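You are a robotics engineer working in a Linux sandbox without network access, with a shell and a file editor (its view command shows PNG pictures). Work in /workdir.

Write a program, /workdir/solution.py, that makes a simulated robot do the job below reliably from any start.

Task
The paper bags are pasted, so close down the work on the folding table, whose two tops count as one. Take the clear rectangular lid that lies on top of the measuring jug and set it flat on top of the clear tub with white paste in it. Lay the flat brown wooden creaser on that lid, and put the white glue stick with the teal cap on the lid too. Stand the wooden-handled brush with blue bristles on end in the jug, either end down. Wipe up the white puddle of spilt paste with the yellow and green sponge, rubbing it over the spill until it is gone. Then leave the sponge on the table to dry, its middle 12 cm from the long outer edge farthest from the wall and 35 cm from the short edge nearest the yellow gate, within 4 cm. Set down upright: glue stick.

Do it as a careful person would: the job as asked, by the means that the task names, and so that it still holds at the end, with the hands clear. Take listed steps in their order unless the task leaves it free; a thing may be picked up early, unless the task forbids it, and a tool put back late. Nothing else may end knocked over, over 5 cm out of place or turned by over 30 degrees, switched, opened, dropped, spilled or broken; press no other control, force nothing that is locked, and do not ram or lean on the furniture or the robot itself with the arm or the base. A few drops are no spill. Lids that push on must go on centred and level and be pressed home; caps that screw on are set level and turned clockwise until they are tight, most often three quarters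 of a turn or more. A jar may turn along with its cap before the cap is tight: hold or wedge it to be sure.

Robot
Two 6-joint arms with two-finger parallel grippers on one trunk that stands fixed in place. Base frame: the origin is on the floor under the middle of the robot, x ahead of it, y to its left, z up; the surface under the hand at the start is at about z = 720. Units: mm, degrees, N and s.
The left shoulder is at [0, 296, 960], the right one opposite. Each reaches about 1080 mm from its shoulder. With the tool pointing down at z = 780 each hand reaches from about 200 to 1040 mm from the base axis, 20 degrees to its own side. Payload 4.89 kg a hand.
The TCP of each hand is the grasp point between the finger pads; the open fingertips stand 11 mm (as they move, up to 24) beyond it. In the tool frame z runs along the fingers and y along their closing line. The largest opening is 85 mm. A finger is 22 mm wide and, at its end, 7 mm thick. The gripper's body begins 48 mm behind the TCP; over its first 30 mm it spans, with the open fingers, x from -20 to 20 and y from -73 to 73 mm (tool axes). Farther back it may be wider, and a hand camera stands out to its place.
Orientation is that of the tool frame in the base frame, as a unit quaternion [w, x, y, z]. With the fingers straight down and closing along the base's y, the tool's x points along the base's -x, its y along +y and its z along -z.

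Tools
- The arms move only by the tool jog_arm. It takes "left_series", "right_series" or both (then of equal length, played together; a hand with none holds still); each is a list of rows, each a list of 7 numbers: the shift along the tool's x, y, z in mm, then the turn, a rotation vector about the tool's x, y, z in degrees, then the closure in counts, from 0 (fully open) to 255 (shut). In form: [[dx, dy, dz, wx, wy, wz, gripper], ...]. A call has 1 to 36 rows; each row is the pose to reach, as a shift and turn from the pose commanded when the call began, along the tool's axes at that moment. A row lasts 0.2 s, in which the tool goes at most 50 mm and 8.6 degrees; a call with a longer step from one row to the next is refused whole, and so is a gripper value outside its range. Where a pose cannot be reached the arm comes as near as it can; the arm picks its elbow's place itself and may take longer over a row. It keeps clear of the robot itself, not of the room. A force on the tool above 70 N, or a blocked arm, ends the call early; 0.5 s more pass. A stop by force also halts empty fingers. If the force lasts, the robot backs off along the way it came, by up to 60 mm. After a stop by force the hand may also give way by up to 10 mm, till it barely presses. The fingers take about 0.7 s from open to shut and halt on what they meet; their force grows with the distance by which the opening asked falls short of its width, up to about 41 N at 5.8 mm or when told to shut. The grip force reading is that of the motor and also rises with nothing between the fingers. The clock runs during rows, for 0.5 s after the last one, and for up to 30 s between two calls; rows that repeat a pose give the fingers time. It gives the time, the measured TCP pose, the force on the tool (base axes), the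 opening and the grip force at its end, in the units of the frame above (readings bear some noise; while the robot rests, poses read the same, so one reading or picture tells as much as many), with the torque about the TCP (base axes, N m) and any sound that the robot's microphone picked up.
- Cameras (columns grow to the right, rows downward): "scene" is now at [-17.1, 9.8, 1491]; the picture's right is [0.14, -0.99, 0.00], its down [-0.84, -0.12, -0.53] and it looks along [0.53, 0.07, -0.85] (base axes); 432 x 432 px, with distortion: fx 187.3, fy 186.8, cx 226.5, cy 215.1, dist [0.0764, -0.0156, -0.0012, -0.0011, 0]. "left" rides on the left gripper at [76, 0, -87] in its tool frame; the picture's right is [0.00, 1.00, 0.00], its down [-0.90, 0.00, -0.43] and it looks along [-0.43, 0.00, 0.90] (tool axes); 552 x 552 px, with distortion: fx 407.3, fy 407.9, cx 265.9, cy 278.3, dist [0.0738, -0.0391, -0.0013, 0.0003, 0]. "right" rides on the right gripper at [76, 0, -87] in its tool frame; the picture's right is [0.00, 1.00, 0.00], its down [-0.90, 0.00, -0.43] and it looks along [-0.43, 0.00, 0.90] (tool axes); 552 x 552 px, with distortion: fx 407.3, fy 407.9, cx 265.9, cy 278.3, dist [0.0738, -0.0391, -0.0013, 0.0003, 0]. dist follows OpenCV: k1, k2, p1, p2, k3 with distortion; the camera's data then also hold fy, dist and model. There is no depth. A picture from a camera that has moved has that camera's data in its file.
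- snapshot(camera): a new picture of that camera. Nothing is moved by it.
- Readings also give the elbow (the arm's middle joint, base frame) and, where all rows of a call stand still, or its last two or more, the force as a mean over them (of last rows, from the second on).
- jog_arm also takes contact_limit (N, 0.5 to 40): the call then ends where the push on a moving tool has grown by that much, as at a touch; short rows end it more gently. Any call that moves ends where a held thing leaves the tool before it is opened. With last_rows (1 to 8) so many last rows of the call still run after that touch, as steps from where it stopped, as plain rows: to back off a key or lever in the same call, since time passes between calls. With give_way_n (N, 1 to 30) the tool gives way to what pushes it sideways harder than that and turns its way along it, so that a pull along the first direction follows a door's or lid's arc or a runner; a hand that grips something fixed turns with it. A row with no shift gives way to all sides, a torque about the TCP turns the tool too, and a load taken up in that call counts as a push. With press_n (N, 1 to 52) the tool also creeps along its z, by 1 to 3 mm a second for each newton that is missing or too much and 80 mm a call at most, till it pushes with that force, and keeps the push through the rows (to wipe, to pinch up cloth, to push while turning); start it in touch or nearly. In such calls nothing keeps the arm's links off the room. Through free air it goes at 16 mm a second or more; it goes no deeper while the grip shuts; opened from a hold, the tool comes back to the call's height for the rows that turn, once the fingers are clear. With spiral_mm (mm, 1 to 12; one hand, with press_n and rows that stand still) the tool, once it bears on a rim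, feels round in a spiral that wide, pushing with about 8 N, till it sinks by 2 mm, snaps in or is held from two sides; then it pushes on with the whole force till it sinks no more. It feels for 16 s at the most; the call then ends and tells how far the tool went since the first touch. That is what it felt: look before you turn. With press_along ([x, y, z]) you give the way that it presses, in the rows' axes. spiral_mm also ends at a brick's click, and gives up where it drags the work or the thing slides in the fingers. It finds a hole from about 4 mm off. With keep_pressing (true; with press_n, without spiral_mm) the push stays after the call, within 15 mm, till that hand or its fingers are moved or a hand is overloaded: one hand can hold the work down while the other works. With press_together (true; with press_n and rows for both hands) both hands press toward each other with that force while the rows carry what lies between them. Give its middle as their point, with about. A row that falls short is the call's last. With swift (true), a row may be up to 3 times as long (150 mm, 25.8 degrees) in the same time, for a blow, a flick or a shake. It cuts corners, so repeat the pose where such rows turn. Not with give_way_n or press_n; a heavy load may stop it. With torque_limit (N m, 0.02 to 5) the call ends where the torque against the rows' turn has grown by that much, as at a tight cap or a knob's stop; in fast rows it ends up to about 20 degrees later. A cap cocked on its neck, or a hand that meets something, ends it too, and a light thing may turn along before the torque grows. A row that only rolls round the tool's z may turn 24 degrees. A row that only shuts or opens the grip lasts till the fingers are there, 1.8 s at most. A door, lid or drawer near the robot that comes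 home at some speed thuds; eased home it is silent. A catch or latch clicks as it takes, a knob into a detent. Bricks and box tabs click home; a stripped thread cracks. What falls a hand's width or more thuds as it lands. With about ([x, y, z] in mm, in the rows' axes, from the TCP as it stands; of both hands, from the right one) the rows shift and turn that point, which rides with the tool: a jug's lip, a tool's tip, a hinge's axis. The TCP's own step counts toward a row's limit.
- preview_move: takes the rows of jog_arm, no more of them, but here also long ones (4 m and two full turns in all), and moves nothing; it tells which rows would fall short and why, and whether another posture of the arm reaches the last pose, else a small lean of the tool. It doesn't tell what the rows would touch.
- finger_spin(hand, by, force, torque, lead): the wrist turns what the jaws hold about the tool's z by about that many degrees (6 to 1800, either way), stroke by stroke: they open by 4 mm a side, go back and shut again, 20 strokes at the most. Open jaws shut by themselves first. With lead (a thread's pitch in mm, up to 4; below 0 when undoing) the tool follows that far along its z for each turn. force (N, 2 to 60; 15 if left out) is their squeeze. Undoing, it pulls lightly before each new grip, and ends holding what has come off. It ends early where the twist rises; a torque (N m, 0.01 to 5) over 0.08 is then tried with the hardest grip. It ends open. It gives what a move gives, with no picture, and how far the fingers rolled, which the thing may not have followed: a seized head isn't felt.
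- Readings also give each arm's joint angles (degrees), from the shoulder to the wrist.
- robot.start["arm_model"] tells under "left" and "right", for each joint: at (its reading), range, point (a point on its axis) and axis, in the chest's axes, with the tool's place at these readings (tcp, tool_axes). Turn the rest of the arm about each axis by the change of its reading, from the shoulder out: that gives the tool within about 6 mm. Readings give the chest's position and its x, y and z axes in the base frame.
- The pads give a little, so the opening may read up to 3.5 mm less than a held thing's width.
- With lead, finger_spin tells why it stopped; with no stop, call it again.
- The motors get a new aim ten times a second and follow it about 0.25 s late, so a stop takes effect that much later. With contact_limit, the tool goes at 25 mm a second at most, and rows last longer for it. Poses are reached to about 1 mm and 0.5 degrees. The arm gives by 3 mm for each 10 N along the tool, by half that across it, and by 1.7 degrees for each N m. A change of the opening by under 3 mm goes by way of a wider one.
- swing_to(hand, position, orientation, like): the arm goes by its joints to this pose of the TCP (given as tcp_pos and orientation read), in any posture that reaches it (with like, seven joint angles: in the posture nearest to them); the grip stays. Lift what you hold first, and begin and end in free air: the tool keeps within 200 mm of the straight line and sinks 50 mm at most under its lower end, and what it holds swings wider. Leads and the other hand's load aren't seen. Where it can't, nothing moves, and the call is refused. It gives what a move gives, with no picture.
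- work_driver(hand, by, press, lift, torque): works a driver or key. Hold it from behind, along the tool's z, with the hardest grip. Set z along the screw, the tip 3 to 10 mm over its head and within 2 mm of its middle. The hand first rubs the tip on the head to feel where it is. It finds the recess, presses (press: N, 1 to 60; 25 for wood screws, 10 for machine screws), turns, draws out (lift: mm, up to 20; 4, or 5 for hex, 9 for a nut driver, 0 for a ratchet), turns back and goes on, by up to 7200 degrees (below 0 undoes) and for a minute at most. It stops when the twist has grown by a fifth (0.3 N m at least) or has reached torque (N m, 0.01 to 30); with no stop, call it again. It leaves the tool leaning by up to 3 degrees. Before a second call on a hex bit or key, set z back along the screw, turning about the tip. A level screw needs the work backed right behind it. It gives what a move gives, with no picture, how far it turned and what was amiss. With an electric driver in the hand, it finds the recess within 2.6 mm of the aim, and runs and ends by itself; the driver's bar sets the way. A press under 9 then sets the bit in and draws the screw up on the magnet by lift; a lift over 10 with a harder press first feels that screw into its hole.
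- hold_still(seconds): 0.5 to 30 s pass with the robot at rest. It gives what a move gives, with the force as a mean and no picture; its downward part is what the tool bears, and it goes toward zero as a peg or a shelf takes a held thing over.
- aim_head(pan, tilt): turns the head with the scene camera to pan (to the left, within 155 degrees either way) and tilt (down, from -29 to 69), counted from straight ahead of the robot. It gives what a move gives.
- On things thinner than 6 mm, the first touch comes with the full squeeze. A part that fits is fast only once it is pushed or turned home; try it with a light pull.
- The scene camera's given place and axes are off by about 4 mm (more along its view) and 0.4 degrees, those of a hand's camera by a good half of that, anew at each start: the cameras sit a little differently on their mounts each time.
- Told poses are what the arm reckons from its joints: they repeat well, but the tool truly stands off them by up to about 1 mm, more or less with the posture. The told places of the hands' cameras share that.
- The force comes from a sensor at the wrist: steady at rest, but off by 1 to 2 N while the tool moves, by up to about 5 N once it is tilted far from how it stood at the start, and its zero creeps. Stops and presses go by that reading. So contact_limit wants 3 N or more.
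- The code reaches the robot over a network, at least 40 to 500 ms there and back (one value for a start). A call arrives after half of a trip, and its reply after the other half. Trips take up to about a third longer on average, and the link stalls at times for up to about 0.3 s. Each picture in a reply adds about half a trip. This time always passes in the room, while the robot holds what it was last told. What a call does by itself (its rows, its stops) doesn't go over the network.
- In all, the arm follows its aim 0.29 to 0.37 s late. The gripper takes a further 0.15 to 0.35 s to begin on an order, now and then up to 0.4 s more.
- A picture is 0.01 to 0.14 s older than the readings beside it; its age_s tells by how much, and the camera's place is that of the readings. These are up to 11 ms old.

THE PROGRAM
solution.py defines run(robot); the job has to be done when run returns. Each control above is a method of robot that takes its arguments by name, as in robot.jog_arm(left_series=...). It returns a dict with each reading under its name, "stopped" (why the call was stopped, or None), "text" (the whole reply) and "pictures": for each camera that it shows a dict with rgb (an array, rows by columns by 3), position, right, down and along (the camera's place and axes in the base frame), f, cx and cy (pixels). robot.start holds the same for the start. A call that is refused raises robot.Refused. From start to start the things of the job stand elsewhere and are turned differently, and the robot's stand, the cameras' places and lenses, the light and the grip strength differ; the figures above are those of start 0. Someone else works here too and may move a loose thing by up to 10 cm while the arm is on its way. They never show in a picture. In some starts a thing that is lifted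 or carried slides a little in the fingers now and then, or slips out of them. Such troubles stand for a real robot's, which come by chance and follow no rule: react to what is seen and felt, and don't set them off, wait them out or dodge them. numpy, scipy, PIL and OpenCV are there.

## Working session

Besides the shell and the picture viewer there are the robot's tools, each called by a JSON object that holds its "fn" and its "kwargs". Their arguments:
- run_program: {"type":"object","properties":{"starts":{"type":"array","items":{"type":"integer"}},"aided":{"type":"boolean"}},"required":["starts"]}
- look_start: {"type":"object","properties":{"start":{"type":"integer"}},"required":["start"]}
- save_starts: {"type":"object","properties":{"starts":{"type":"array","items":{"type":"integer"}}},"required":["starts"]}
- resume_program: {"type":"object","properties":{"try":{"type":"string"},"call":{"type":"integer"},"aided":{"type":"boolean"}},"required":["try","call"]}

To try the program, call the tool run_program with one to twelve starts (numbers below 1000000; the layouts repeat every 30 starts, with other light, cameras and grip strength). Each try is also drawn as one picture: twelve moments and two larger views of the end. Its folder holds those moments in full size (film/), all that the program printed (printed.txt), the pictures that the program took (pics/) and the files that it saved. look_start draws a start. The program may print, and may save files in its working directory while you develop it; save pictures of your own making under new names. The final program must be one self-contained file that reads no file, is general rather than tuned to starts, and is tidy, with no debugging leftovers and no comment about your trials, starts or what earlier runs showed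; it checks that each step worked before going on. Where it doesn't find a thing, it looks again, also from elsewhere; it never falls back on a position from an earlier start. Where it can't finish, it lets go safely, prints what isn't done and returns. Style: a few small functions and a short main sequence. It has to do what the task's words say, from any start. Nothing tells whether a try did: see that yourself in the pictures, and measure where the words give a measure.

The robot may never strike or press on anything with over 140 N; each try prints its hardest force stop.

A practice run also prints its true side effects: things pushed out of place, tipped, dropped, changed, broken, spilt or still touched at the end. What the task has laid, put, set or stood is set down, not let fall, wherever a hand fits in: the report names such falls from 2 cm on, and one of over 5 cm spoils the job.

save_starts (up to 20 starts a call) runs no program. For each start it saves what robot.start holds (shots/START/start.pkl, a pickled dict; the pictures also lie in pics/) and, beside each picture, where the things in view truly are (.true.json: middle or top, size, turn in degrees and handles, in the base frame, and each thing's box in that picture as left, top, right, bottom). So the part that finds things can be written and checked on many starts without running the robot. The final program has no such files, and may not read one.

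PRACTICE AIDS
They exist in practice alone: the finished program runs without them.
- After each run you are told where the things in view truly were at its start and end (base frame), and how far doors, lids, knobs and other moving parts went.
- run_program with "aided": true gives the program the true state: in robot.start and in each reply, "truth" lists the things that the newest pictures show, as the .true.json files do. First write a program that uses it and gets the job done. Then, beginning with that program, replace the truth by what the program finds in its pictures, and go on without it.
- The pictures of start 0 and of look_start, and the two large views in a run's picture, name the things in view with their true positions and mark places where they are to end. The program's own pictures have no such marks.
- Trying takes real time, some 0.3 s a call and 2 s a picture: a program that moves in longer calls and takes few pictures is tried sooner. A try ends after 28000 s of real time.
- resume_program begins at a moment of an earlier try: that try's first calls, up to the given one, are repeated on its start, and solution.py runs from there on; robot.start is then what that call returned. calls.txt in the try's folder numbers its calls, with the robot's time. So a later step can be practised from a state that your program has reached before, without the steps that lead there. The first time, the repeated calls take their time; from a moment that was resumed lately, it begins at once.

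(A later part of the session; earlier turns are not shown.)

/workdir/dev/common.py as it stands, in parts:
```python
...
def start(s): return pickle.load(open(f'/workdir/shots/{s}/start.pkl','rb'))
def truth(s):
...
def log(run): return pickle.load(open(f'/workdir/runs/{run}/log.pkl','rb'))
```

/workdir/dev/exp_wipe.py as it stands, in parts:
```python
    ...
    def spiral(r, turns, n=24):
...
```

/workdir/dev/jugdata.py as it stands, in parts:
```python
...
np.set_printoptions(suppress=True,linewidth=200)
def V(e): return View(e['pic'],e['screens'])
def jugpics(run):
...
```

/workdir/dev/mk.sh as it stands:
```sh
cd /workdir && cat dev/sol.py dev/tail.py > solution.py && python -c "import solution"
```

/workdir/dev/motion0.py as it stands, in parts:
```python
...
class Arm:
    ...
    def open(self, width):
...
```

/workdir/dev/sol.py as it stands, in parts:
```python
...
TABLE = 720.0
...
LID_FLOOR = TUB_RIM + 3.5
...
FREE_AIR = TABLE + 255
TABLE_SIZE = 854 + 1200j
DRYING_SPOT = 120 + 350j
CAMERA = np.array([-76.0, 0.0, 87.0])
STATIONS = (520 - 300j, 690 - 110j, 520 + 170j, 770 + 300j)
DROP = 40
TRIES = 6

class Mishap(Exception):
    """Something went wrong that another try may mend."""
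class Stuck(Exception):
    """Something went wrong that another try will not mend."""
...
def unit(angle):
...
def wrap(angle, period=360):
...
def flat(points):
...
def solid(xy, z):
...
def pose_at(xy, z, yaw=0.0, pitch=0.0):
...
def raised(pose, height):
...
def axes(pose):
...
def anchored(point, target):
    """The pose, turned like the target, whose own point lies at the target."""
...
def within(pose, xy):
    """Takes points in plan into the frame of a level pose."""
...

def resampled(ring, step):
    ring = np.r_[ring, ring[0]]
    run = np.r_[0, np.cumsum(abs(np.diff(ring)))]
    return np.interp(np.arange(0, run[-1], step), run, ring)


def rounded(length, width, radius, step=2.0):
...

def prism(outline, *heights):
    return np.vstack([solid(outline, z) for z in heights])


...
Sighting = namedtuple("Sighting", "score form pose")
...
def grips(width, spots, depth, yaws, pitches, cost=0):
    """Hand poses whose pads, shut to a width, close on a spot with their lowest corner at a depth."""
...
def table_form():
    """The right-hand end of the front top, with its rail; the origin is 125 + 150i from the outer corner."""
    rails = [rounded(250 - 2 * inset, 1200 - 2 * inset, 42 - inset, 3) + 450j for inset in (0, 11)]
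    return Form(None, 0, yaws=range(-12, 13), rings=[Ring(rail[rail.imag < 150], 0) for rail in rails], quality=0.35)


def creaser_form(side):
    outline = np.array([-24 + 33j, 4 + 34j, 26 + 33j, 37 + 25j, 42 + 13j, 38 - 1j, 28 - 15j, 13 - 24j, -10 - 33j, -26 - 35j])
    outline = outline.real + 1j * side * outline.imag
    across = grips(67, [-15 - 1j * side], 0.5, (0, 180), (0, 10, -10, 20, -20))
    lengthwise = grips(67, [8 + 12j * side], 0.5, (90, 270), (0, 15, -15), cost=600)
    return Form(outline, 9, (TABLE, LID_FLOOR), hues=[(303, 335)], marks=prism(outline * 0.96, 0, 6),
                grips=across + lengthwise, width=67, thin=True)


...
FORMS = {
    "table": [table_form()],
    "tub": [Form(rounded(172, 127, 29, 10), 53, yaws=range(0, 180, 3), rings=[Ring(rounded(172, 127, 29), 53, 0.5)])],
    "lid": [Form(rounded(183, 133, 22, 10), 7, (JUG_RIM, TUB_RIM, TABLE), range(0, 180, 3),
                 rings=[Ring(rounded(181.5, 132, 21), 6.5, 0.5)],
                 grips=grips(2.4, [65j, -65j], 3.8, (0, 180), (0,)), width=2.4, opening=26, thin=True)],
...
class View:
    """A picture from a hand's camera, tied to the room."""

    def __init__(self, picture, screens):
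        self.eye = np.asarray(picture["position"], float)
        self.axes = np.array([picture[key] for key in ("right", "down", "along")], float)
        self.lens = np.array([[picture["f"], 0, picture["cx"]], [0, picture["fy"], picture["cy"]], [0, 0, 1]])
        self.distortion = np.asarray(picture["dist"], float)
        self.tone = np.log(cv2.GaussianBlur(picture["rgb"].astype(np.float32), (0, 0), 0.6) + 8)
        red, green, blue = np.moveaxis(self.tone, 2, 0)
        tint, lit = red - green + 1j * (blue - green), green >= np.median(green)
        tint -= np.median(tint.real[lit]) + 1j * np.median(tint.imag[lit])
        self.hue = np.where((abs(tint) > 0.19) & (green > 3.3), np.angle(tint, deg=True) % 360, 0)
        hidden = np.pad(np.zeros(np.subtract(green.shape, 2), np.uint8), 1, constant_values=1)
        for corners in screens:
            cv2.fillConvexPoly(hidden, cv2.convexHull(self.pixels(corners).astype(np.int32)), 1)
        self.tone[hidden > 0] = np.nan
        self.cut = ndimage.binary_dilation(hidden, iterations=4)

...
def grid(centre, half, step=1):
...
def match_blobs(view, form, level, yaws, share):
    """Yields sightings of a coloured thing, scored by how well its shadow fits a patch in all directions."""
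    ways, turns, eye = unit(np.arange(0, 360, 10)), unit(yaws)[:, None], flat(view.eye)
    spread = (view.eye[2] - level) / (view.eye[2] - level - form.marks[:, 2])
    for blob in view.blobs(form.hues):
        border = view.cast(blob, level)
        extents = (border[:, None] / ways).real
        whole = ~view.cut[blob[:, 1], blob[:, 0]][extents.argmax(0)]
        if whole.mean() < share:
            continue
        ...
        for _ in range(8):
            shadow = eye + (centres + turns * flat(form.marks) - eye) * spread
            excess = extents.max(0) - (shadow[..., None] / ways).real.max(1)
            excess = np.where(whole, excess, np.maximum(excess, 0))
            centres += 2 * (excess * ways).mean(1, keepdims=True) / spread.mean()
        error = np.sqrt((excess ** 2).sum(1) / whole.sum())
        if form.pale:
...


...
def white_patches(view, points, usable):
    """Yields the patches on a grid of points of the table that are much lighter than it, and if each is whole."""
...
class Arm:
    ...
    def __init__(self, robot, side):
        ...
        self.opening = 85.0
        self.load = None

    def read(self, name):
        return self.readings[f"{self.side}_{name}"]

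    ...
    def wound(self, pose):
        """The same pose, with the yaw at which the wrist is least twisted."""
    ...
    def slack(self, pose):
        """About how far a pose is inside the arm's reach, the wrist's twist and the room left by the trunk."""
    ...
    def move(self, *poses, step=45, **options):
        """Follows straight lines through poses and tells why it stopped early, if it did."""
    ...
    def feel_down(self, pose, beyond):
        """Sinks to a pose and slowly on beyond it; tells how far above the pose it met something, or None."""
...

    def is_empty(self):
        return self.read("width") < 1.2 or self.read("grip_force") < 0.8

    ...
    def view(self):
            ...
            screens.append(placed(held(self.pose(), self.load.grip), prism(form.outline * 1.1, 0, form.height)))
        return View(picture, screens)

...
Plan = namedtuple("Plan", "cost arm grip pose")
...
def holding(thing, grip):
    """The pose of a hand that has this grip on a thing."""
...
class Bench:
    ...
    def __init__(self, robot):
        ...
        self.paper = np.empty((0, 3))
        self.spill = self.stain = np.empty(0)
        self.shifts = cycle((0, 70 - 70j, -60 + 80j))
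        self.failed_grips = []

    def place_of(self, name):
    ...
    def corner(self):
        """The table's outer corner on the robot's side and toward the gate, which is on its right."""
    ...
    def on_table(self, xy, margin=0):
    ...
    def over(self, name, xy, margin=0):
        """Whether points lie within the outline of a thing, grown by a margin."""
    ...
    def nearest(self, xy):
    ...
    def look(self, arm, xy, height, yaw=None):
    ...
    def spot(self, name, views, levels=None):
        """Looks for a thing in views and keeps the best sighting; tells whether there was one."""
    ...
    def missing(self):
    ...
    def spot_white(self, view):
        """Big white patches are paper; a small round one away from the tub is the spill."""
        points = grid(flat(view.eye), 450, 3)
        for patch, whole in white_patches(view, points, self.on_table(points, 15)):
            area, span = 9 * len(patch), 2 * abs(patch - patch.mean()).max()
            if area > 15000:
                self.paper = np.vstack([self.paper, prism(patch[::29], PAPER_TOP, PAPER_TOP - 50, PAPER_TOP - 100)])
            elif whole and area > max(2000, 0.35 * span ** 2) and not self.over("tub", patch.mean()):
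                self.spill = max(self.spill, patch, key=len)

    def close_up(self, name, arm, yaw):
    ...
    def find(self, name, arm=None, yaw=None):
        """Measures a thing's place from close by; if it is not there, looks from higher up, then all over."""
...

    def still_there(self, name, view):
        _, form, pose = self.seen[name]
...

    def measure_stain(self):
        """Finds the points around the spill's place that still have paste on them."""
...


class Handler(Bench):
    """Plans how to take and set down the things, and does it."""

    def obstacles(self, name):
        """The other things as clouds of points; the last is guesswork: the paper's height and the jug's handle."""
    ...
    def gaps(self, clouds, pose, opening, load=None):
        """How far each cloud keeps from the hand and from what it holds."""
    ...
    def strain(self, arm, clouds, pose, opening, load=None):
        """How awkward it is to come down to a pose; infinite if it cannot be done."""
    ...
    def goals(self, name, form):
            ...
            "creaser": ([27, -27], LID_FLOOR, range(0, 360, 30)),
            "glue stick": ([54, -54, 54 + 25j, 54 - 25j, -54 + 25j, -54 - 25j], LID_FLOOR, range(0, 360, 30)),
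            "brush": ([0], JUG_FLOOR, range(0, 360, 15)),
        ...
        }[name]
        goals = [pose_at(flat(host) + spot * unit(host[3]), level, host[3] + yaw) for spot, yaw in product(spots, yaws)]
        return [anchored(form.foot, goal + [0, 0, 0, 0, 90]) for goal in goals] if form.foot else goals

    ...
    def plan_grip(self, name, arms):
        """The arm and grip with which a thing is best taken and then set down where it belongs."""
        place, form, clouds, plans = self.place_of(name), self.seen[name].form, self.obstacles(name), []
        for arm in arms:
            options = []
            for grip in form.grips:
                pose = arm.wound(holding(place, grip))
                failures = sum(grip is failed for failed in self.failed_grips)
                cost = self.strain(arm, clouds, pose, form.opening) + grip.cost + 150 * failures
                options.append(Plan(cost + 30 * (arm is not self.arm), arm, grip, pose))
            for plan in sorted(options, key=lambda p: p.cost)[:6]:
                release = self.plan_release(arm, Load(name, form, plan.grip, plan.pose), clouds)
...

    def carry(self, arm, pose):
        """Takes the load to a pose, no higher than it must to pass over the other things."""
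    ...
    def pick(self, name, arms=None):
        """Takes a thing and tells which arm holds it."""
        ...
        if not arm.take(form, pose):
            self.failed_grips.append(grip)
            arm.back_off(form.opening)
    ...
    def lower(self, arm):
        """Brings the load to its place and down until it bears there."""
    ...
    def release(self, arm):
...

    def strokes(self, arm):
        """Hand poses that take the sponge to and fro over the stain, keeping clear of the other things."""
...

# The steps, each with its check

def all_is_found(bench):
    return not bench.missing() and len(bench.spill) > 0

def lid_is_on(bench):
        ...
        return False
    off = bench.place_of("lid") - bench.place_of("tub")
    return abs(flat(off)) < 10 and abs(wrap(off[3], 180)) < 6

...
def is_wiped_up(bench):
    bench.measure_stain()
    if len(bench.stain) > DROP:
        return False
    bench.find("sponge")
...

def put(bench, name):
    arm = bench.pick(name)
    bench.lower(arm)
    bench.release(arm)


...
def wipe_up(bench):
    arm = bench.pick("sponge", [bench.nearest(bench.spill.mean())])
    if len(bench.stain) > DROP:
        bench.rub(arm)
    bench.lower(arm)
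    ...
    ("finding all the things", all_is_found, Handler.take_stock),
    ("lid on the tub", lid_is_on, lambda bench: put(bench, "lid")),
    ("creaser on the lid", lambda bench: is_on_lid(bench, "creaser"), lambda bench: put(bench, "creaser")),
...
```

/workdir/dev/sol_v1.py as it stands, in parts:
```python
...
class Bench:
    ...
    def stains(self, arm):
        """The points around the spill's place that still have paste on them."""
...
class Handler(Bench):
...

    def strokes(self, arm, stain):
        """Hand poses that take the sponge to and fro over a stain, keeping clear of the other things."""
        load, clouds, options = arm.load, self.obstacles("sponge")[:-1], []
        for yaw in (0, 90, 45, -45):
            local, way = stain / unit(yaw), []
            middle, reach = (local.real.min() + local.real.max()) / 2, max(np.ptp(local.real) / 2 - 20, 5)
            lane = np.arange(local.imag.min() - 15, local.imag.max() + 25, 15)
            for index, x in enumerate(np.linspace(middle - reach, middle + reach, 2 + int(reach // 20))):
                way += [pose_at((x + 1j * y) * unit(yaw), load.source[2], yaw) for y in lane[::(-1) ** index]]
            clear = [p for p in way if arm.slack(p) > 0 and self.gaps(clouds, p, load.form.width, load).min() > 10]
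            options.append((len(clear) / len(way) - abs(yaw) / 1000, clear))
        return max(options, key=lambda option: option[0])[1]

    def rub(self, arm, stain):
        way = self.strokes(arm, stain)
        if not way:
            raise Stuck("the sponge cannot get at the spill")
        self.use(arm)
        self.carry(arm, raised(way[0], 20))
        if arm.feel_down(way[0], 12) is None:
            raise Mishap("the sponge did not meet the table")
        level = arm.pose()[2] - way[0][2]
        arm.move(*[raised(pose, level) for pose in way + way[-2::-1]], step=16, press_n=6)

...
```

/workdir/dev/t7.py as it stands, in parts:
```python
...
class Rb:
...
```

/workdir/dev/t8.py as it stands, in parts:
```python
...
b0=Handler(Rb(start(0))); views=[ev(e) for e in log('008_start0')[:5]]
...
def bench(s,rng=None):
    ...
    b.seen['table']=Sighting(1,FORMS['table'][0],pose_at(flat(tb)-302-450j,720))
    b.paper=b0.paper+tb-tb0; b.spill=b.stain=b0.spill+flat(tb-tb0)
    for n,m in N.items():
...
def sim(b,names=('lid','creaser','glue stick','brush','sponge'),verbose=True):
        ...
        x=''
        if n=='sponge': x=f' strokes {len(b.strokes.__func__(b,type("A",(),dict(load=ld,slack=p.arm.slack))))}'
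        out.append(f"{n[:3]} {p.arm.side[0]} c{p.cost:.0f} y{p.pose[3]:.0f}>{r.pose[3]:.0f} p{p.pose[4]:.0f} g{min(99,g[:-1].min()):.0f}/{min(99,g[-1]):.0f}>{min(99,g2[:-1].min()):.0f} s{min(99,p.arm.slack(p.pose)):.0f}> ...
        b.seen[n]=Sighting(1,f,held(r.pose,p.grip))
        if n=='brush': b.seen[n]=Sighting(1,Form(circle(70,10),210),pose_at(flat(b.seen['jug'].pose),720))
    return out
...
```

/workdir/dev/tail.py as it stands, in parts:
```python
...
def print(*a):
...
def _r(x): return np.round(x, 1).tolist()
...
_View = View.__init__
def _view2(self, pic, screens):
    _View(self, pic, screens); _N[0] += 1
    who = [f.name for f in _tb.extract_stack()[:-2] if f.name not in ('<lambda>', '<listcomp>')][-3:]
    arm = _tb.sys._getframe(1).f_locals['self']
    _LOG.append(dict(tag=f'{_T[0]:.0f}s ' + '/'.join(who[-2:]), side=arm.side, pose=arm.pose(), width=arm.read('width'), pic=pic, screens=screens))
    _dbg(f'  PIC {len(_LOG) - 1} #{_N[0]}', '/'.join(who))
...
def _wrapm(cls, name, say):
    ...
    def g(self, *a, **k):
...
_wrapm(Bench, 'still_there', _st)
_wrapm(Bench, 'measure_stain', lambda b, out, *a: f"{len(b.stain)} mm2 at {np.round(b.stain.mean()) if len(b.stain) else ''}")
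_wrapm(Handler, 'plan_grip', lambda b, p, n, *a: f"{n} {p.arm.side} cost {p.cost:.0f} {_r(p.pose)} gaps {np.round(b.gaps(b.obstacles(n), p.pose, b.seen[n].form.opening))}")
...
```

```bash
cd /workdir/dev && cp sol.py sol_v2.py && python3 - <<'E'
s=open('sol.py').read()
def rep(a,b,n=1):
    global s
    assert s.count(a)==n,(a,s.count(a))
    s=s.replace(a,b)
rep('''TRIES = 6''','''TRIES = 8''')
rep('''TABLE_SIZE = 854 + 1200j
''','''TABLE_SIZE = 854 + 1200j
SEAM = 250
''')
rep('''rounded(250 - 2 * inset, 1200''','''rounded(SEAM - 2 * inset, 1200''')
rep('''def prism(outline, *heights):''','''def spiral(radius):
    """Points, 7 mm apart, that wind out from the origin in four turns and back in two."""
    turns = np.linspace(0, 6, 300)
    return resampled(radius * np.interp(turns, [0, 4, 6], [0, 1, 0]) * unit(360 * turns), 7)


def spread(patch):
    return abs(patch - patch.mean()).max()


def prism(outline, *heights):''')
rep('''    spread = (view.eye[2] - level) / (view.eye[2] - level - form.marks[:, 2])''','''    zoom = (view.eye[2] - level) / (view.eye[2] - level - form.marks[:, 2])''')
rep('''flat(form.marks) - eye) * spread''','''flat(form.marks) - eye) * zoom''')
rep('''/ spread.mean()''','''/ zoom.mean()''')
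rep('''    across = grips(67, [-15 - 1j * side], 0.5, (0, 180), (0, 10, -10, 20, -20))
    lengthwise = grips(67, [8 + 12j * side], 0.5, (90, 270), (0, 15, -15), cost=600)
''','''    across = grips(67, [-15 - 1j * side], 0.5, (0, 180), (0, 10, -10, 20, -20))
''')
rep('''grips=across + lengthwise,''','''grips=across,''')
# camera shift
rep('''    def __init__(self, picture, screens):
        self.eye = np.asarray(picture["position"], float)''','''    def __init__(self, picture, screens, shift):
        self.eye = picture["position"] + shift''')
rep('''        self.load = None

    def read(''','''        self.load = None
        self.camera_shift = np.zeros(3)

    def read(''')
rep('''        return View(picture, screens)''','''        return View(picture, screens, axes(self.pose()) @ self.camera_shift)''')
rep('''    def is_empty(self):
        return self.read("width") < 1.2 or self.read("grip_force") < 0.8''','''    def is_empty(self):
        return self.read("width") < 1.2 or self.read("grip_force") < (1.5 if self.opening else 8)''')
rep('''        self.spill = self.stain = np.empty(0)
''','''        self.spill, self.spill_roundness, self.stains = None, 0.35, []
''')
rep('''        self.failed_grips = []''','''        self.misses = []''')
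rep('''        """Big white patches are paper; a small round one away from the tub is the spill."""''','''        """Big white patches are paper; the roundest small one away from the tub is the spill."""''')
rep('''            area, span = 9 * len(patch), 2 * abs(patch - patch.mean()).max()
            if area > 15000:''','''            area = 9 * len(patch)
            roundness = area / (2 * spread(patch)) ** 2
            if area > 15000:''')
rep('''            elif whole and area > max(2000, 0.35 * span ** 2) and not self.over("tub", patch.mean()):
                self.spill = max(self.spill, patch, key=len)
''','''            elif whole and 2500 < area < 9000 and roundness > self.spill_roundness:
                if not self.over("tub", patch.mean(), 20):
                    self.spill, self.spill_roundness = patch.mean(), roundness
''')
rep('''    def still_there(self, name, view):''','''    def true_camera(self, arm, name):
        """Finds how far a camera sits off its told place by looking at a thing from opposite sides."""
        places, turns = [], []
        for yaw in arm.azimuth(flat(self.place_of(name))) + np.array([-90, 90]):
            self.find(name, arm, yaw)
            places.append(flat(self.place_of(name)))
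            turns.append(unit(self.arm.pose()[3]))
        if self.arm is arm and abs(turns[0] - turns[1]) > 1.5 and abs(places[0] - places[1]) < 16:
            arm.camera_shift -= solid((places[0] - places[1]) / (turns[0] - turns[1]), 0)

    def still_there(self, name, view):''')
a=s.index('    def measure_stain(self):'); b=s.index('class Handler(Bench):')
s=s[:a]+'''    def find_stains(self):
        """Finds the patches of paste that are around the spill's place, on its side of the seam."""
        if self.spill is None:
            raise Stuck("the spill was not found")
        view, points = self.look(self.nearest(self.spill), self.spill, TABLE), grid(self.spill, 130)
        beyond = within(self.corner(), points).real - SEAM
        usable = self.on_table(points, 20) & (beyond * np.sign(beyond.mean()) > 18) & ~self.over("tub", points, 25)
        self.stains = [patch for patch, _ in white_patches(view, points, usable) if len(patch) > DROP]


'''+s[b:]
rep('DROP = 40','DROP = 25')
# goals
rep('''            "glue stick": ([54, -54, 54 + 25j, 54 - 25j, -54 + 25j, -54 - 25j], LID_FLOOR, range(0, 360, 30)),''',
'''            "glue stick": ([54, -54, 36, -36, 54 + 25j, 54 - 25j, -54 + 25j, -54 - 25j], LID_FLOOR, range(0, 360, 30)),''')
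rep('''        return [anchored(form.foot, goal''','''        taken = [s.pose for other, s in self.seen.items() if other != name and s.pose[2] == level == LID_FLOOR]
        goals = [goal for goal in goals if all(abs(flat(goal - other)) > 57 for other in taken)] or goals
        return [anchored(form.foot, goal''')
rep('''        for arm in arms:
            options = []
            for grip in form.grips:
                pose = arm.wound(holding(place, grip))
                failures = sum(grip is failed for failed in self.failed_grips)
                cost = self.strain(arm, clouds, pose, form.opening) + grip.cost + 150 * failures
                options.append(Plan(cost + 30 * (arm is not self.arm), arm, grip, pose))
            for plan in sorted(options, key=lambda p: p.cost)[:6]:''','''        for arm, pitch in product(arms, {grip.pose[4] for grip in form.grips}):
            options = []
            for grip in (grip for grip in form.grips if grip.pose[4] == pitch):
                pose = arm.wound(holding(place, grip))
                misses = sum(np.linalg.norm(wrap(pose - miss, 180)) < 9 for miss in self.misses)
                cost = self.strain(arm, clouds, pose, form.opening) + grip.cost + 400 * misses
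                options.append(Plan(cost + 30 * (arm is not self.arm), arm, grip, pose))
            for plan in sorted(options, key=lambda p: p.cost)[:4]:''')
rep('''            self.failed_grips.append(grip)''','''            self.misses.append(pose)''')
a=s.index('    def strokes(self, arm):'); b=s.index('# The steps, each')
s=s[:a]+'''    def strokes(self, arm, stain):
        """Hand poses that take the sponge round and round over a stain, keeping clear of the other things."""
        load, clouds, centre, options = arm.load, self.obstacles("sponge")[:-1], stain.mean(), []
        lengthwise, azimuth = np.angle(((stain - centre) ** 2).sum(), deg=True) / 2, arm.azimuth(centre)
        line = centre + spiral(np.clip(spread(stain), 15, 35))
        for yaw in azimuth + wrap(lengthwise + np.array([0, 45, -45, 90]) - azimuth, 180):
            way = [pose_at(xy, load.source[2], yaw) for xy in line]
            options.append([p for p in way if arm.slack(p) > 0 and self.gaps(clouds, p, 50, load).min() > 10])
        return max(options, key=len)

    def rub(self, arm, stain):
        """Rubs slowly and from the middle out, so that the sponge soaks the paste up and does not push it along."""
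        way = self.strokes(arm, stain)
        if not way:
            raise Stuck("the sponge cannot get at the spill")
        self.carry(arm, raised(way[0], 20))
        if arm.feel_down(way[0], 12) is None:
            raise Mishap("the sponge did not meet the table")
        level = arm.pose()[2] - way[0][2]
        arm.move(*[raised(pose, level) for pose in way], step=9, press_n=5)


'''+s[b:]
rep('''and len(bench.spill) > 0''','''and bench.spill is not None''')
rep('''    off = bench.place_of("lid") - bench.place_of("tub")
    return abs(flat(off)) < 10 and abs(wrap(off[3], 180)) < 6''','''    lid, tub = bench.place_of("lid"), bench.place_of("tub")
    off = within(tub, flat(lid))
    return abs(off.real) < 8 and abs(off.imag) < 6 and abs(wrap(lid[3] - tub[3], 180)) < 5''')
rep('''    bench.measure_stain()
    if len(bench.stain) > DROP:
        return False''','''    bench.find_stains()
    if bench.stains:
        return False''')
rep('''def put(bench, name):
    arm = bench.pick(name)
    bench.lower(arm)
    bench.release(arm)
''','''def put(bench, name, arms=None):
    arm = bench.pick(name, arms)
    bench.lower(arm)
    bench.release(arm)


def put_lid(bench):
    bench.find("lid")
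    arm = bench.plan_grip("lid", bench.arms).arm
    if not arm.camera_shift.any():
        bench.true_camera(arm, "lid")
        bench.find("tub", arm)
    put(bench, "lid", [arm])
''')
rep('''    arm = bench.pick("sponge", [bench.nearest(bench.spill.mean())])
    if len(bench.stain) > DROP:
        bench.rub(arm)''','''    arm = bench.pick("sponge", [bench.nearest(bench.spill)])
    for stain in bench.stains:
        bench.rub(arm, stain)''')
rep('''lambda bench: put(bench, "lid")''','''put_lid''')
open('sol.py','w').write(s)
t=open('tail.py').read()
t=t.replace("def _view2(self, pic, screens):\n    _View(self, pic, screens)","def _view2(self, pic, screens, shift):\n    _View(self, pic, screens, shift)").replace("pic=pic, screens=screens","pic=pic, screens=screens, shift=shift")
t=t.replace('''_wrapm(Bench, 'measure_stain', lambda b, out, *a: f"{len(b.stain)} mm2 at {np.round(b.stain.mean()) if len(b.stain) else ''}")''','''_wrapm(Bench, 'find_stains', lambda b, out, *a: str([(len(p), complex(np.round(p.mean()))) for p in b.stains]))
_wrapm(Bench, 'true_camera', lambda b, out, arm, n: str(_r(arm.camera_shift)))
_wrapm(Bench, 'take_stock', lambda b, out: f"missing {b.missing()} spill {b.spill} {b.spill_roundness:.2f}")''')
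open('tail.py','w').write(t)
j=open('jugdata.py').read().replace("View(e['pic'],e['screens'])","View(e['pic'],e['screens'],e.get('shift',np.zeros(3)))"); open('jugdata.py','w').write(j)
E
cat t7.py t14.py; grep -n "rub\b\|stain" sol.py
```

```text
from common import *
import sol
from sol import *
np.set_printoptions(suppress=True,linewidth=200)
class Rb:
    def __init__(s,d): s.start=d
def ev(e):
    corners = [list(product(*box.T)) for box in hand_boxes(e['width'])[:4]]
    return View(e['pic'], placed(e['pose'], np.reshape(corners, (2, -1, 3))))
N={'tub':'paste tub','lid':'tub lid','creaser':'wooden creaser','glue stick':'glue stick','brush':'paste brush','sponge':'sponge'}
if __name__=='__main__':
  for s in range(12):
    t=truth(s); b=Handler(Rb(start(s))); views=[ev(e) for e in log(f'008_start{s}')[:5]]
    out=[]
    for n in ['table','tub','lid','creaser','glue stick','brush','sponge']:
        ok=b.spot(n,views,FORMS[n][0].levels[:1])
        if not ok: out.append(f'{n} NONE'); continue
        S=b.seen[n]
        c=flat(np.array(t[N[n]]['centre'])) if n!='table' else flat(np.array(t['folding table']['top']))-427-600j+125+150j
        out.append(f"{n[:3]} f{FORMS[n].index(S.form)} {S.score:.1f} e{abs(flat(S.pose)-c):.0f}")
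    for v in views: b.spot_white(v)
    tb=flat(np.array(t['folding table']['top']))
    print(s,' | '.join(out),'spill',None if b.spill is None else (np.round(b.spill.mean()-tb),len(b.spill)*9),len(b.paper))
from jugdata import *
class Rb:
    def __init__(s,d): s.start=d
ims=[]
for s in range(8):
    L=log(f'011_start{s}'); b=Handler(Rb(start(s))); views=[V(e) for e in L[:4]]; b.spot('table',views[:1]); t=truth(s); tb=flat(np.array(t['folding table']['top']))
    b.seen['tub']=Sighting(1,FORMS['tub'][0],pose_at(flat(np.array(t['paste tub']['centre'])),720,t['paste tub']['yaw']))
    out=[]
    for k,v in enumerate(views):
        pts=grid(flat(v.eye),450,3)
        for p,whole in white_patches(v,pts,b.on_table(pts,15)):
            a=9*len(p); sp=2*abs(p-p.mean()).max()
            if 1500<a<15000: out.append(f"v{k} {np.round(p.mean()-tb)} a{a} r{a/sp**2:.2f}{'W' if whole else ''}{'T' if b.over('tub',p.mean()) else ''}")
    print(s,' | '.join(out))
for s,i in ((5,2),(5,3),(2,31),(2,34),(1,46),(1,49)): ims.append(log(f'011_start{s}')[i]['pic']['rgb'][:,:,::-1])
cv2.imwrite('a.png',np.vstack([np.hstack(ims[:3]),np.hstack(ims[3:])]))
561:        self.spill, self.spill_roundness, self.stains = None, 0.35, []
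691:    def find_stains(self):
698:        self.stains = [patch for patch, _ in white_patches(view, points, usable) if len(patch) > DROP]
851:    def strokes(self, arm, stain):
852:        """Hand poses that take the sponge round and round over a stain, keeping clear of the other things."""
853:        load, clouds, centre, options = arm.load, self.obstacles("sponge")[:-1], stain.mean(), []
854:        lengthwise, azimuth = np.angle(((stain - centre) ** 2).sum(), deg=True) / 2, arm.azimuth(centre)
855:        line = centre + spiral(np.clip(spread(stain), 15, 35))
861:    def rub(self, arm, stain):
863:        way = self.strokes(arm, stain)
905:    bench.find_stains()
906:    if bench.stains:
946:    for stain in bench.stains:
947:        bench.rub(arm, stain)
```

```bash
cd /workdir/dev && python3 - <<'E'
s=open('sol.py').read()
s=s.replace('''                misses = sum(np.linalg.norm(wrap(pose - miss, 180)) < 9 for miss in self.misses)
''','''                misses = sum(alike(pose, miss) for miss in self.misses)
''')
s=s.replace('''def resampled(ring, step):''','''def alike(a, b):
    """Whether two hand poses bring the fingers to the same place."""
    return np.linalg.norm(np.r_[(a - b)[:3], wrap((a - b)[3:], 180)]) < 9


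def resampled(ring, step):''')
open('sol.py','w').write(s)
t=open('t7.py').read().replace("np.reshape(corners, (2, -1, 3))))","np.reshape(corners, (2, -1, 3))), np.zeros(3))"); open('t7.py','w').write(t)
t=open('t8.py').read()
t=t.replace("b.spill=b.stain=b0.spill+flat(tb-tb0)","b.spill=b0.spill+flat(tb-tb0); b.stains=[b.spill+(lambda g:g[(g.real/38)**2+(g.imag/48)**2<1])(grid(0,60))]")
t=t.replace("""b.strokes.__func__(b,type("A",(),dict(load=ld,slack=p.arm.slack)))""","""b.strokes.__func__(b,type("A",(),dict(load=ld,slack=p.arm.slack,azimuth=p.arm.azimuth)),b.stains[0])""")
t=t.replace("        if n=='brush': b.seen[n]","        if n=='glue stick': out[-1]+=f\" d{abs(flat(b.seen[n].pose-b.seen['creaser'].pose)):.0f}\"\n        if n=='brush': b.seen[n]")
open('t8.py','w').write(t)
E
cat > t17.py <<'E'
from t7 import *
from jugdata import V
for run,n,f in [(f'008_start{s}',5,ev) for s in range(12)]+[(f'011_start{s}',4,V) for s in range(8)]:
    s=int(run.split('start')[1]); L=log(run); b=Handler(Rb(start(s))); views=[f(e) for e in L[:n]]; t=truth(s); tb=flat(np.array(t['folding table']['top']))
    b.spot('table',views); b.seen['tub']=Sighting(1,FORMS['tub'][0],pose_at(flat(np.array(t['paste tub']['centre'])),720,t['paste tub']['yaw']))
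    for v in views: b.spot_white(v)
    out=''
    b.spill0=b.spill
    for e in L:
        if 'measure_stain' in e.get('tag',''):
            b.look=lambda *a:V(e); b.find_stains(); out+=' | '+str([(len(p),complex(np.round(p.mean()-b.spill))) for p in b.stains])
    print(run,None if b.spill is None else np.round(b.spill-tb),round(b.spill_roundness,2),out)
E
python3 t17.py & python3 t8.py > t8.out; wait; cat t8.out
```

```text
008_start0 (-284+55j) 0.53 
008_start1 (-283+66j) 0.45 
008_start2 (-282+54j) 0.54 
008_start3 (-283+53j) 0.54 
008_start4 (-281+54j) 0.54 
008_start5 (-281+57j) 0.53 
008_start6 (-278+55j) 0.54 
008_start7 (-282+61j) 0.54 
008_start8 (-282+55j) 0.54 
008_start9 (-283+55j) 0.54 
008_start10 (-282+61j) 0.53 
008_start11 (-282+58j) 0.54 
011_start0 (-284+56j) 0.53  | [(5538, 0j)] | [(28, (-39-80j)), (339, (62+75j))]
011_start1 (-283+69j) 0.42  | [(4887, -1j)] | [(342, (-12+86j))]
011_start2 (-283+55j) 0.54  | [(1932, (7-4j))] | [(784, 85j)]
011_start3 (-284+55j) 0.53  | [(5499, (-0+1j))] | [(306, (-10+97j))]
011_start4 (-281+55j) 0.53  | [(5486, (-0+0j))] | [(372, (-9+100j))]
011_start5 (-282+56j) 0.53  | [] | []
011_start6 (-279+56j) 0.54  | [(5548, (-0+0j))] | [(351, (-10+99j))]
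011_start7 (-282+60j) 0.53  | [(5602, (1-1j))]
0 lid r c933 y-113>7 p0 g10/19>11 s99>99       | cre l c1349 y66>7 p0 g23/99>8 s99>99         | glu l c1220 y-32>-83 p0 g99/29>54 s99>99 d85 | bru r c1562 y32>0 p-15 g8/94>26 s99>99       | spo l c112 y-101>-90 p0 g82/99>62 s99>99 strokes 96 2.3s
1 lid r c1020 y85>83 p0 g8/19>11 s99>83        | cre l c1431 y-52>-37 p0 g68/5>3 s99>99       | glu l c1385 y91>8 p15 g73/8>44 s99>99 d63    | bru r c973 y38>0 p-30 g30/93>22 s99>99       | spo l c67 y-45>-30 p0 g71/99>90 s99>99 strokes 96 2.4s
2 lid r c924 y8>88 p0 g9/19>11 s99>56          | cre l c2892 y-16>-32 p20 g-4/99>12 s99>99    | glu l c1265 y0>-17 p0 g82/52>54 s99>99 d85   | bru r c1084 y86>0 p-30 g17/99>22 s99>99      | spo l c110 y30>-30 p0 g34/99>52 s99>99 strokes 96 2.6s
3 lid r c903 y-59>-2 p0 g10/19>11 s99>45       | cre l c1406 y-88>-32 p10 g99/99>3 s99>37     | glu l c1332 y-20>-17 p30 g29/99>43 s99>61 d85 | bru r c1200 y194>0 p-30 g99/99>22 s6>99      | spo l c121 y55>-30 p0 g99/99>99 s99>99 strokes 96 1.3s
4 lid r c971 y79>74 p0 g9/19>11 s99>99         | cre l c1377 y38>14 p10 g99/17>4 s99>99       | glu l c1320 y88>29 p15 g99/14>49 s99>99 d85  | bru r c1011 y-98>0 p-30 g97/60>22 s99>99     | spo l c165 y-70>-60 p0 g18/99>99 s99>99 strokes 96 2.4s
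5 lid r c933 y-63>-12 p0 g9/19>11 s99>99       | cre l c1480 y-82>-72 p0 g99/2>3 s99>99       | glu l c1222 y-12>-42 p0 g28/44>54 s99>99 d85 | bru r c1243 y-94>-15 p-45 g20/0>23 s99>99    | spo l c118 y-63>0 p0 g34/90>52 s99>99 strokes 96 2.6s
6 lid r c921 y-30>-79 p0 g9/19>11 s99>99       | cre r c1458 y-52>11 p-20 g21/99>9 s99>99     | glu l c1290 y44>-34 p0 g99/30>54 s99>99 d85  | bru r c1029 y-133>-15 p-30 g90/99>22 s60>99  | spo l c128 y-89>-0 p0 g99/99>52 s99>99 strokes 96 2.4s
7 lid r c990 y-79>-64 p0 g9/19>11 s99>96       | cre l c1349 y-23>-4 p0 g20/37>3 s99>99       | glu l c1205 y3>-4 p0 g41/37>54 s99>99 d85    | bru r c1010 y107>30 p-30 g43/43>22 s99>99    | spo l c576 y-45>-0 p0 g9/64>44 s99>99 strokes 96 3.0s
8 lid r c1006 y103>-36 p0 g9/19>11 s99>71      | cre l c1321 y32>24 p0 g39/35>10 s99>99       | glu l c1257 y33>24 p0 g78/22>54 s99>99 d85   | bru r c1015 y129>15 p-30 g47/55>22 s99>99    | spo l c84 y-55>-30 p0 g67/82>47 s99>99 strokes 96 2.2s
9 lid r c944 y102>46 p0 g9/19>11 s99>99        | cre l c1342 y-88>-44 p0 g99/36>6 s99>99      | glu l c1328 y-86>-29 p0 g99/12>54 s99>99 d85 | bru r c1005 y-102>-15 p-30 g71/48>22 s99>99  | spo l c203 y3>-30 p0 g52/41>44 s99>99 strokes 96 2.5s
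10 lid r c922 y105>57 p0 g10/19>11 s99>99       | cre l c1356 y18>-3 p10 g84/24>4 s99>99       | glu l c1297 y90>-3 p0 g88/10>54 s99>99 d85   | bru r c1019 y119>0 p-30 g85/66>22 s99>99     | spo l c138 y-82>-60 p0 g71/99>98 s99>99 strokes 96 2.5s
11 lid r c979 y58>91 p0 g8/19>11 s99>99         | cre l c1347 y-96>-29 p0 g26/33>10 s99>99     | glu l c1248 y-5>-29 p0 g28/50>54 s99>99 d85  | bru r c1079 y-137>-15 p-30 g18/65>22 s28>99  | spo l c134 y-77>-60 p0 g99/99>98 s99>99 strokes 96 3.1s
12 lid r c929 y88>122 p0 g10/19>11 s99>99       | cre l c1318 y18>2 p0 g56/96>3 s99>99         | glu l c1183 y-8>-28 p0 g41/30>54 s99>68 d85  | bru r c1010 y-104>-0 p-30 g74/53>22 s99>99   | spo l c87 y35>-30 p0 g99/99>89 s99>99 strokes 96 2.7s
13 lid r c952 y90>90 p0 g9/19>11 s99>99         | cre l c1338 y26>-0 p0 g99/17>6 s99>99        | glu l c1326 y6>-0 p0 g99/6>54 s42>87 d85     | bru r c1026 y-126>-15 p-30 g77/42>22 s97>99  | spo l c94 y-4>-30 p0 g45/99>66 s99>99 strokes 96 2.8s
14 lid r c946 y91>48 p0 g9/19>11 s99>99         | cre l c1335 y-21>-12 p0 g99/57>3 s99>80      | glu l c1534 y87>63 p15 g99/1>49 s99>99 d85   | bru r c1022 y-132>-15 p-30 g99/77>22 s99>99  | spo l c132 y-20>-30 p0 g99/99>23 s99>99 strokes 96 2.3s
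15 lid r c973 y112>104 p0 g9/19>11 s99>99       | cre l c1334 y-64>-46 p0 g65/35>3 s99>99      | glu l c1249 y-39>-16 p0 g27/93>54 s99>99 d85 | bru r c2415 y69>60 p-15 g1/-23>12 s99>99     | spo l c111 y-82>-30 p0 g31/99>53 s99>99 strokes 96 2.4s
16 lid r c877 y-4>22 p0 g10/19>11 s99>67        | cre l c1323 y-42>-38 p0 g99/52>3 s99>99      | glu l c1257 y2>-38 p0 g71/43>54 s99>70 d85   | bru r c1009 y-88>-15 p-30 g41/73>22 s99>99   | spo l c106 y-84>-60 p0 g43/99>99 s99>99 strokes 96 2.1s
17 lid r c932 y15>77 p0 g9/19>11 s99>57         | cre l c1458 y-44>-43 p0 g17/9>3 s99>99       | glu l c1300 y35>-13 p15 g99/19>45 s53>99 d85 | bru r c999 y85>0 p-30 g29/95>22 s99>99       | spo l c118 y-53>-60 p0 g86/99>88 s99>99 strokes 96 2.8s
18 lid r c934 y20>101 p0 g9/19>11 s99>99        | cre l c1311 y-23>-19 p0 g37/70>9 s99>99      | glu l c1256 y62>-34 p0 g99/23>54 s99>99 d85  | bru r c1015 y-87>-15 p-30 g22/57>22 s99>99   | spo l c121 y-57>-60 p0 g36/99>47 s99>99 strokes 96 2.5s
19 lid r c974 y81>90 p0 g9/19>11 s99>99         | cre l c1330 y42>0 p0 g99/78>6 s99>99         | glu l c1288 y4>-45 p15 g99/17>48 s72>99 d85  | bru r c1013 y103>-0 p-30 g96/99>22 s99>99    | spo l c200 y-91>-90 p0 g39/60>52 s99>99 strokes 85 2.7s
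20 lid r c950 y118>61 p0 g9/19>11 s95>99        | cre l c1330 y40>1 p0 g67/80>7 s99>99         | glu l c1237 y-51>-29 p0 g99/31>54 s77>99 d85 | bru r c1150 y-73>-15 p-30 g31/0>22 s99>99    | spo l c102 y3>-30 p0 g60/99>25 s99>99 strokes 96 2.5s
21 lid r c913 y76>83 p0 g9/19>11 s99>99         | cre l c1358 y86>53 p0 g99/21>4 s99>99        | glu l c1295 y17>-7 p0 g99/20>54 s99>99 d85   | bru r c1009 y-110>-15 p-30 g57/37>22 s99>99  | spo l c101 y-78>-60 p0 g99/99>68 s99>99 strokes 96 3.0s
22 lid r c919 y-92>11 p0 g10/19>11 s99>99       | cre l c1309 y-3>-19 p0 g28/69>4 s99>99       | glu l c1273 y68>-19 p0 g93/23>54 s99>99 d85  | bru r c1030 y148>0 p-30 g32/76>22 s99>99     | spo l c111 y29>-30 p0 g64/99>41 s99>99 strokes 96 2.2s
23 lid r c919 y-57>-16 p0 g9/19>11 s99>99       | cre l c1550 y112>74 p-10 g99/4>8 s31>99      | glu l c1288 y12>-16 p0 g99/31>54 s99>39 d85  | bru r c1004 y88>-0 p-30 g53/50>22 s99>99     | spo l c128 y6>-0 p0 g39/99>51 s99>99 strokes 96 2.3s
24 lid r c931 y94>76 p0 g10/19>11 s99>52        | cre l c1338 y-66>-44 p0 g99/27>9 s99>99      | glu l c1213 y13>-44 p0 g36/26>54 s55>99 d85  | bru r c1022 y-113>0 p-30 g62/26>22 s99>99    | spo l c71 y-49>-30 p0 g52/99>35 s99>99 strokes 96 2.3s
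25 lid r c936 y37>16 p0 g9/19>11 s99>99         | cre l c1430 y114>16 p0 g23/9>8 s99>99        | glu l c1197 y22>16 p0 g99/26>54 s99>99 d85   | bru r c1042 y173>0 p-30 g32/50>22 s50>99     | spo l c94 y-26>-30 p0 g24/93>99 s99>99 strokes 94 2.5s
26 lid r c949 y103>-23 p0 g9/19>11 s99>99       | cre l c1309 y-6>-23 p0 g54/50>8 s99>99       | glu l c1248 y-19>-8 p0 g36/71>54 s99>99 d85  | bru r c1055 y64>-0 p-30 g31/9>22 s99>99      | spo l c142 y-112>-90 p0 g76/99>70 s99>99 strokes 96 2.6s
27 lid r c957 y118>90 p0 g9/19>11 s99>99        | cre l c1324 y-47>-30 p0 g99/55>9 s99>99      | glu l c1228 y-25>15 p0 g99/26>54 s99>99 d85  | bru r c1339 y2>0 p-30 g14/-5>22 s99>99       | spo l c108 y-91>-60 p0 g49/99>65 s99>99 strokes 96 2.5s
28 lid r c903 y-18>21 p0 g9/19>11 s99>99        | cre l c1357 y40>21 p0 g99/14>8 s51>99        | glu l c1247 y-51>-54 p0 g30/76>54 s99>99 d85 | bru r c973 y-16>-15 p-30 g40/21>22 s99>99    | spo l c92 y-53>-60 p0 g95/99>69 s99>99 strokes 96 2.2s
29 lid r c941 y43>67 p0 g10/19>11 s99>99        | cre l c1328 y41>7 p0 g74/99>10 s99>99        | glu l c1244 y-1>-23 p0 g77/36>54 s99>99 d85  | bru r c1516 y-76>-0 p-15 g22/-5>12 s99>99    | spo l c90 y-94>-90 p0 g40/99>24 s99>99 strokes 96 2.5s
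```

```bash
cd /workdir && sh dev/mk.sh && python3 -c "import solution"
```

```text
(no output)
```

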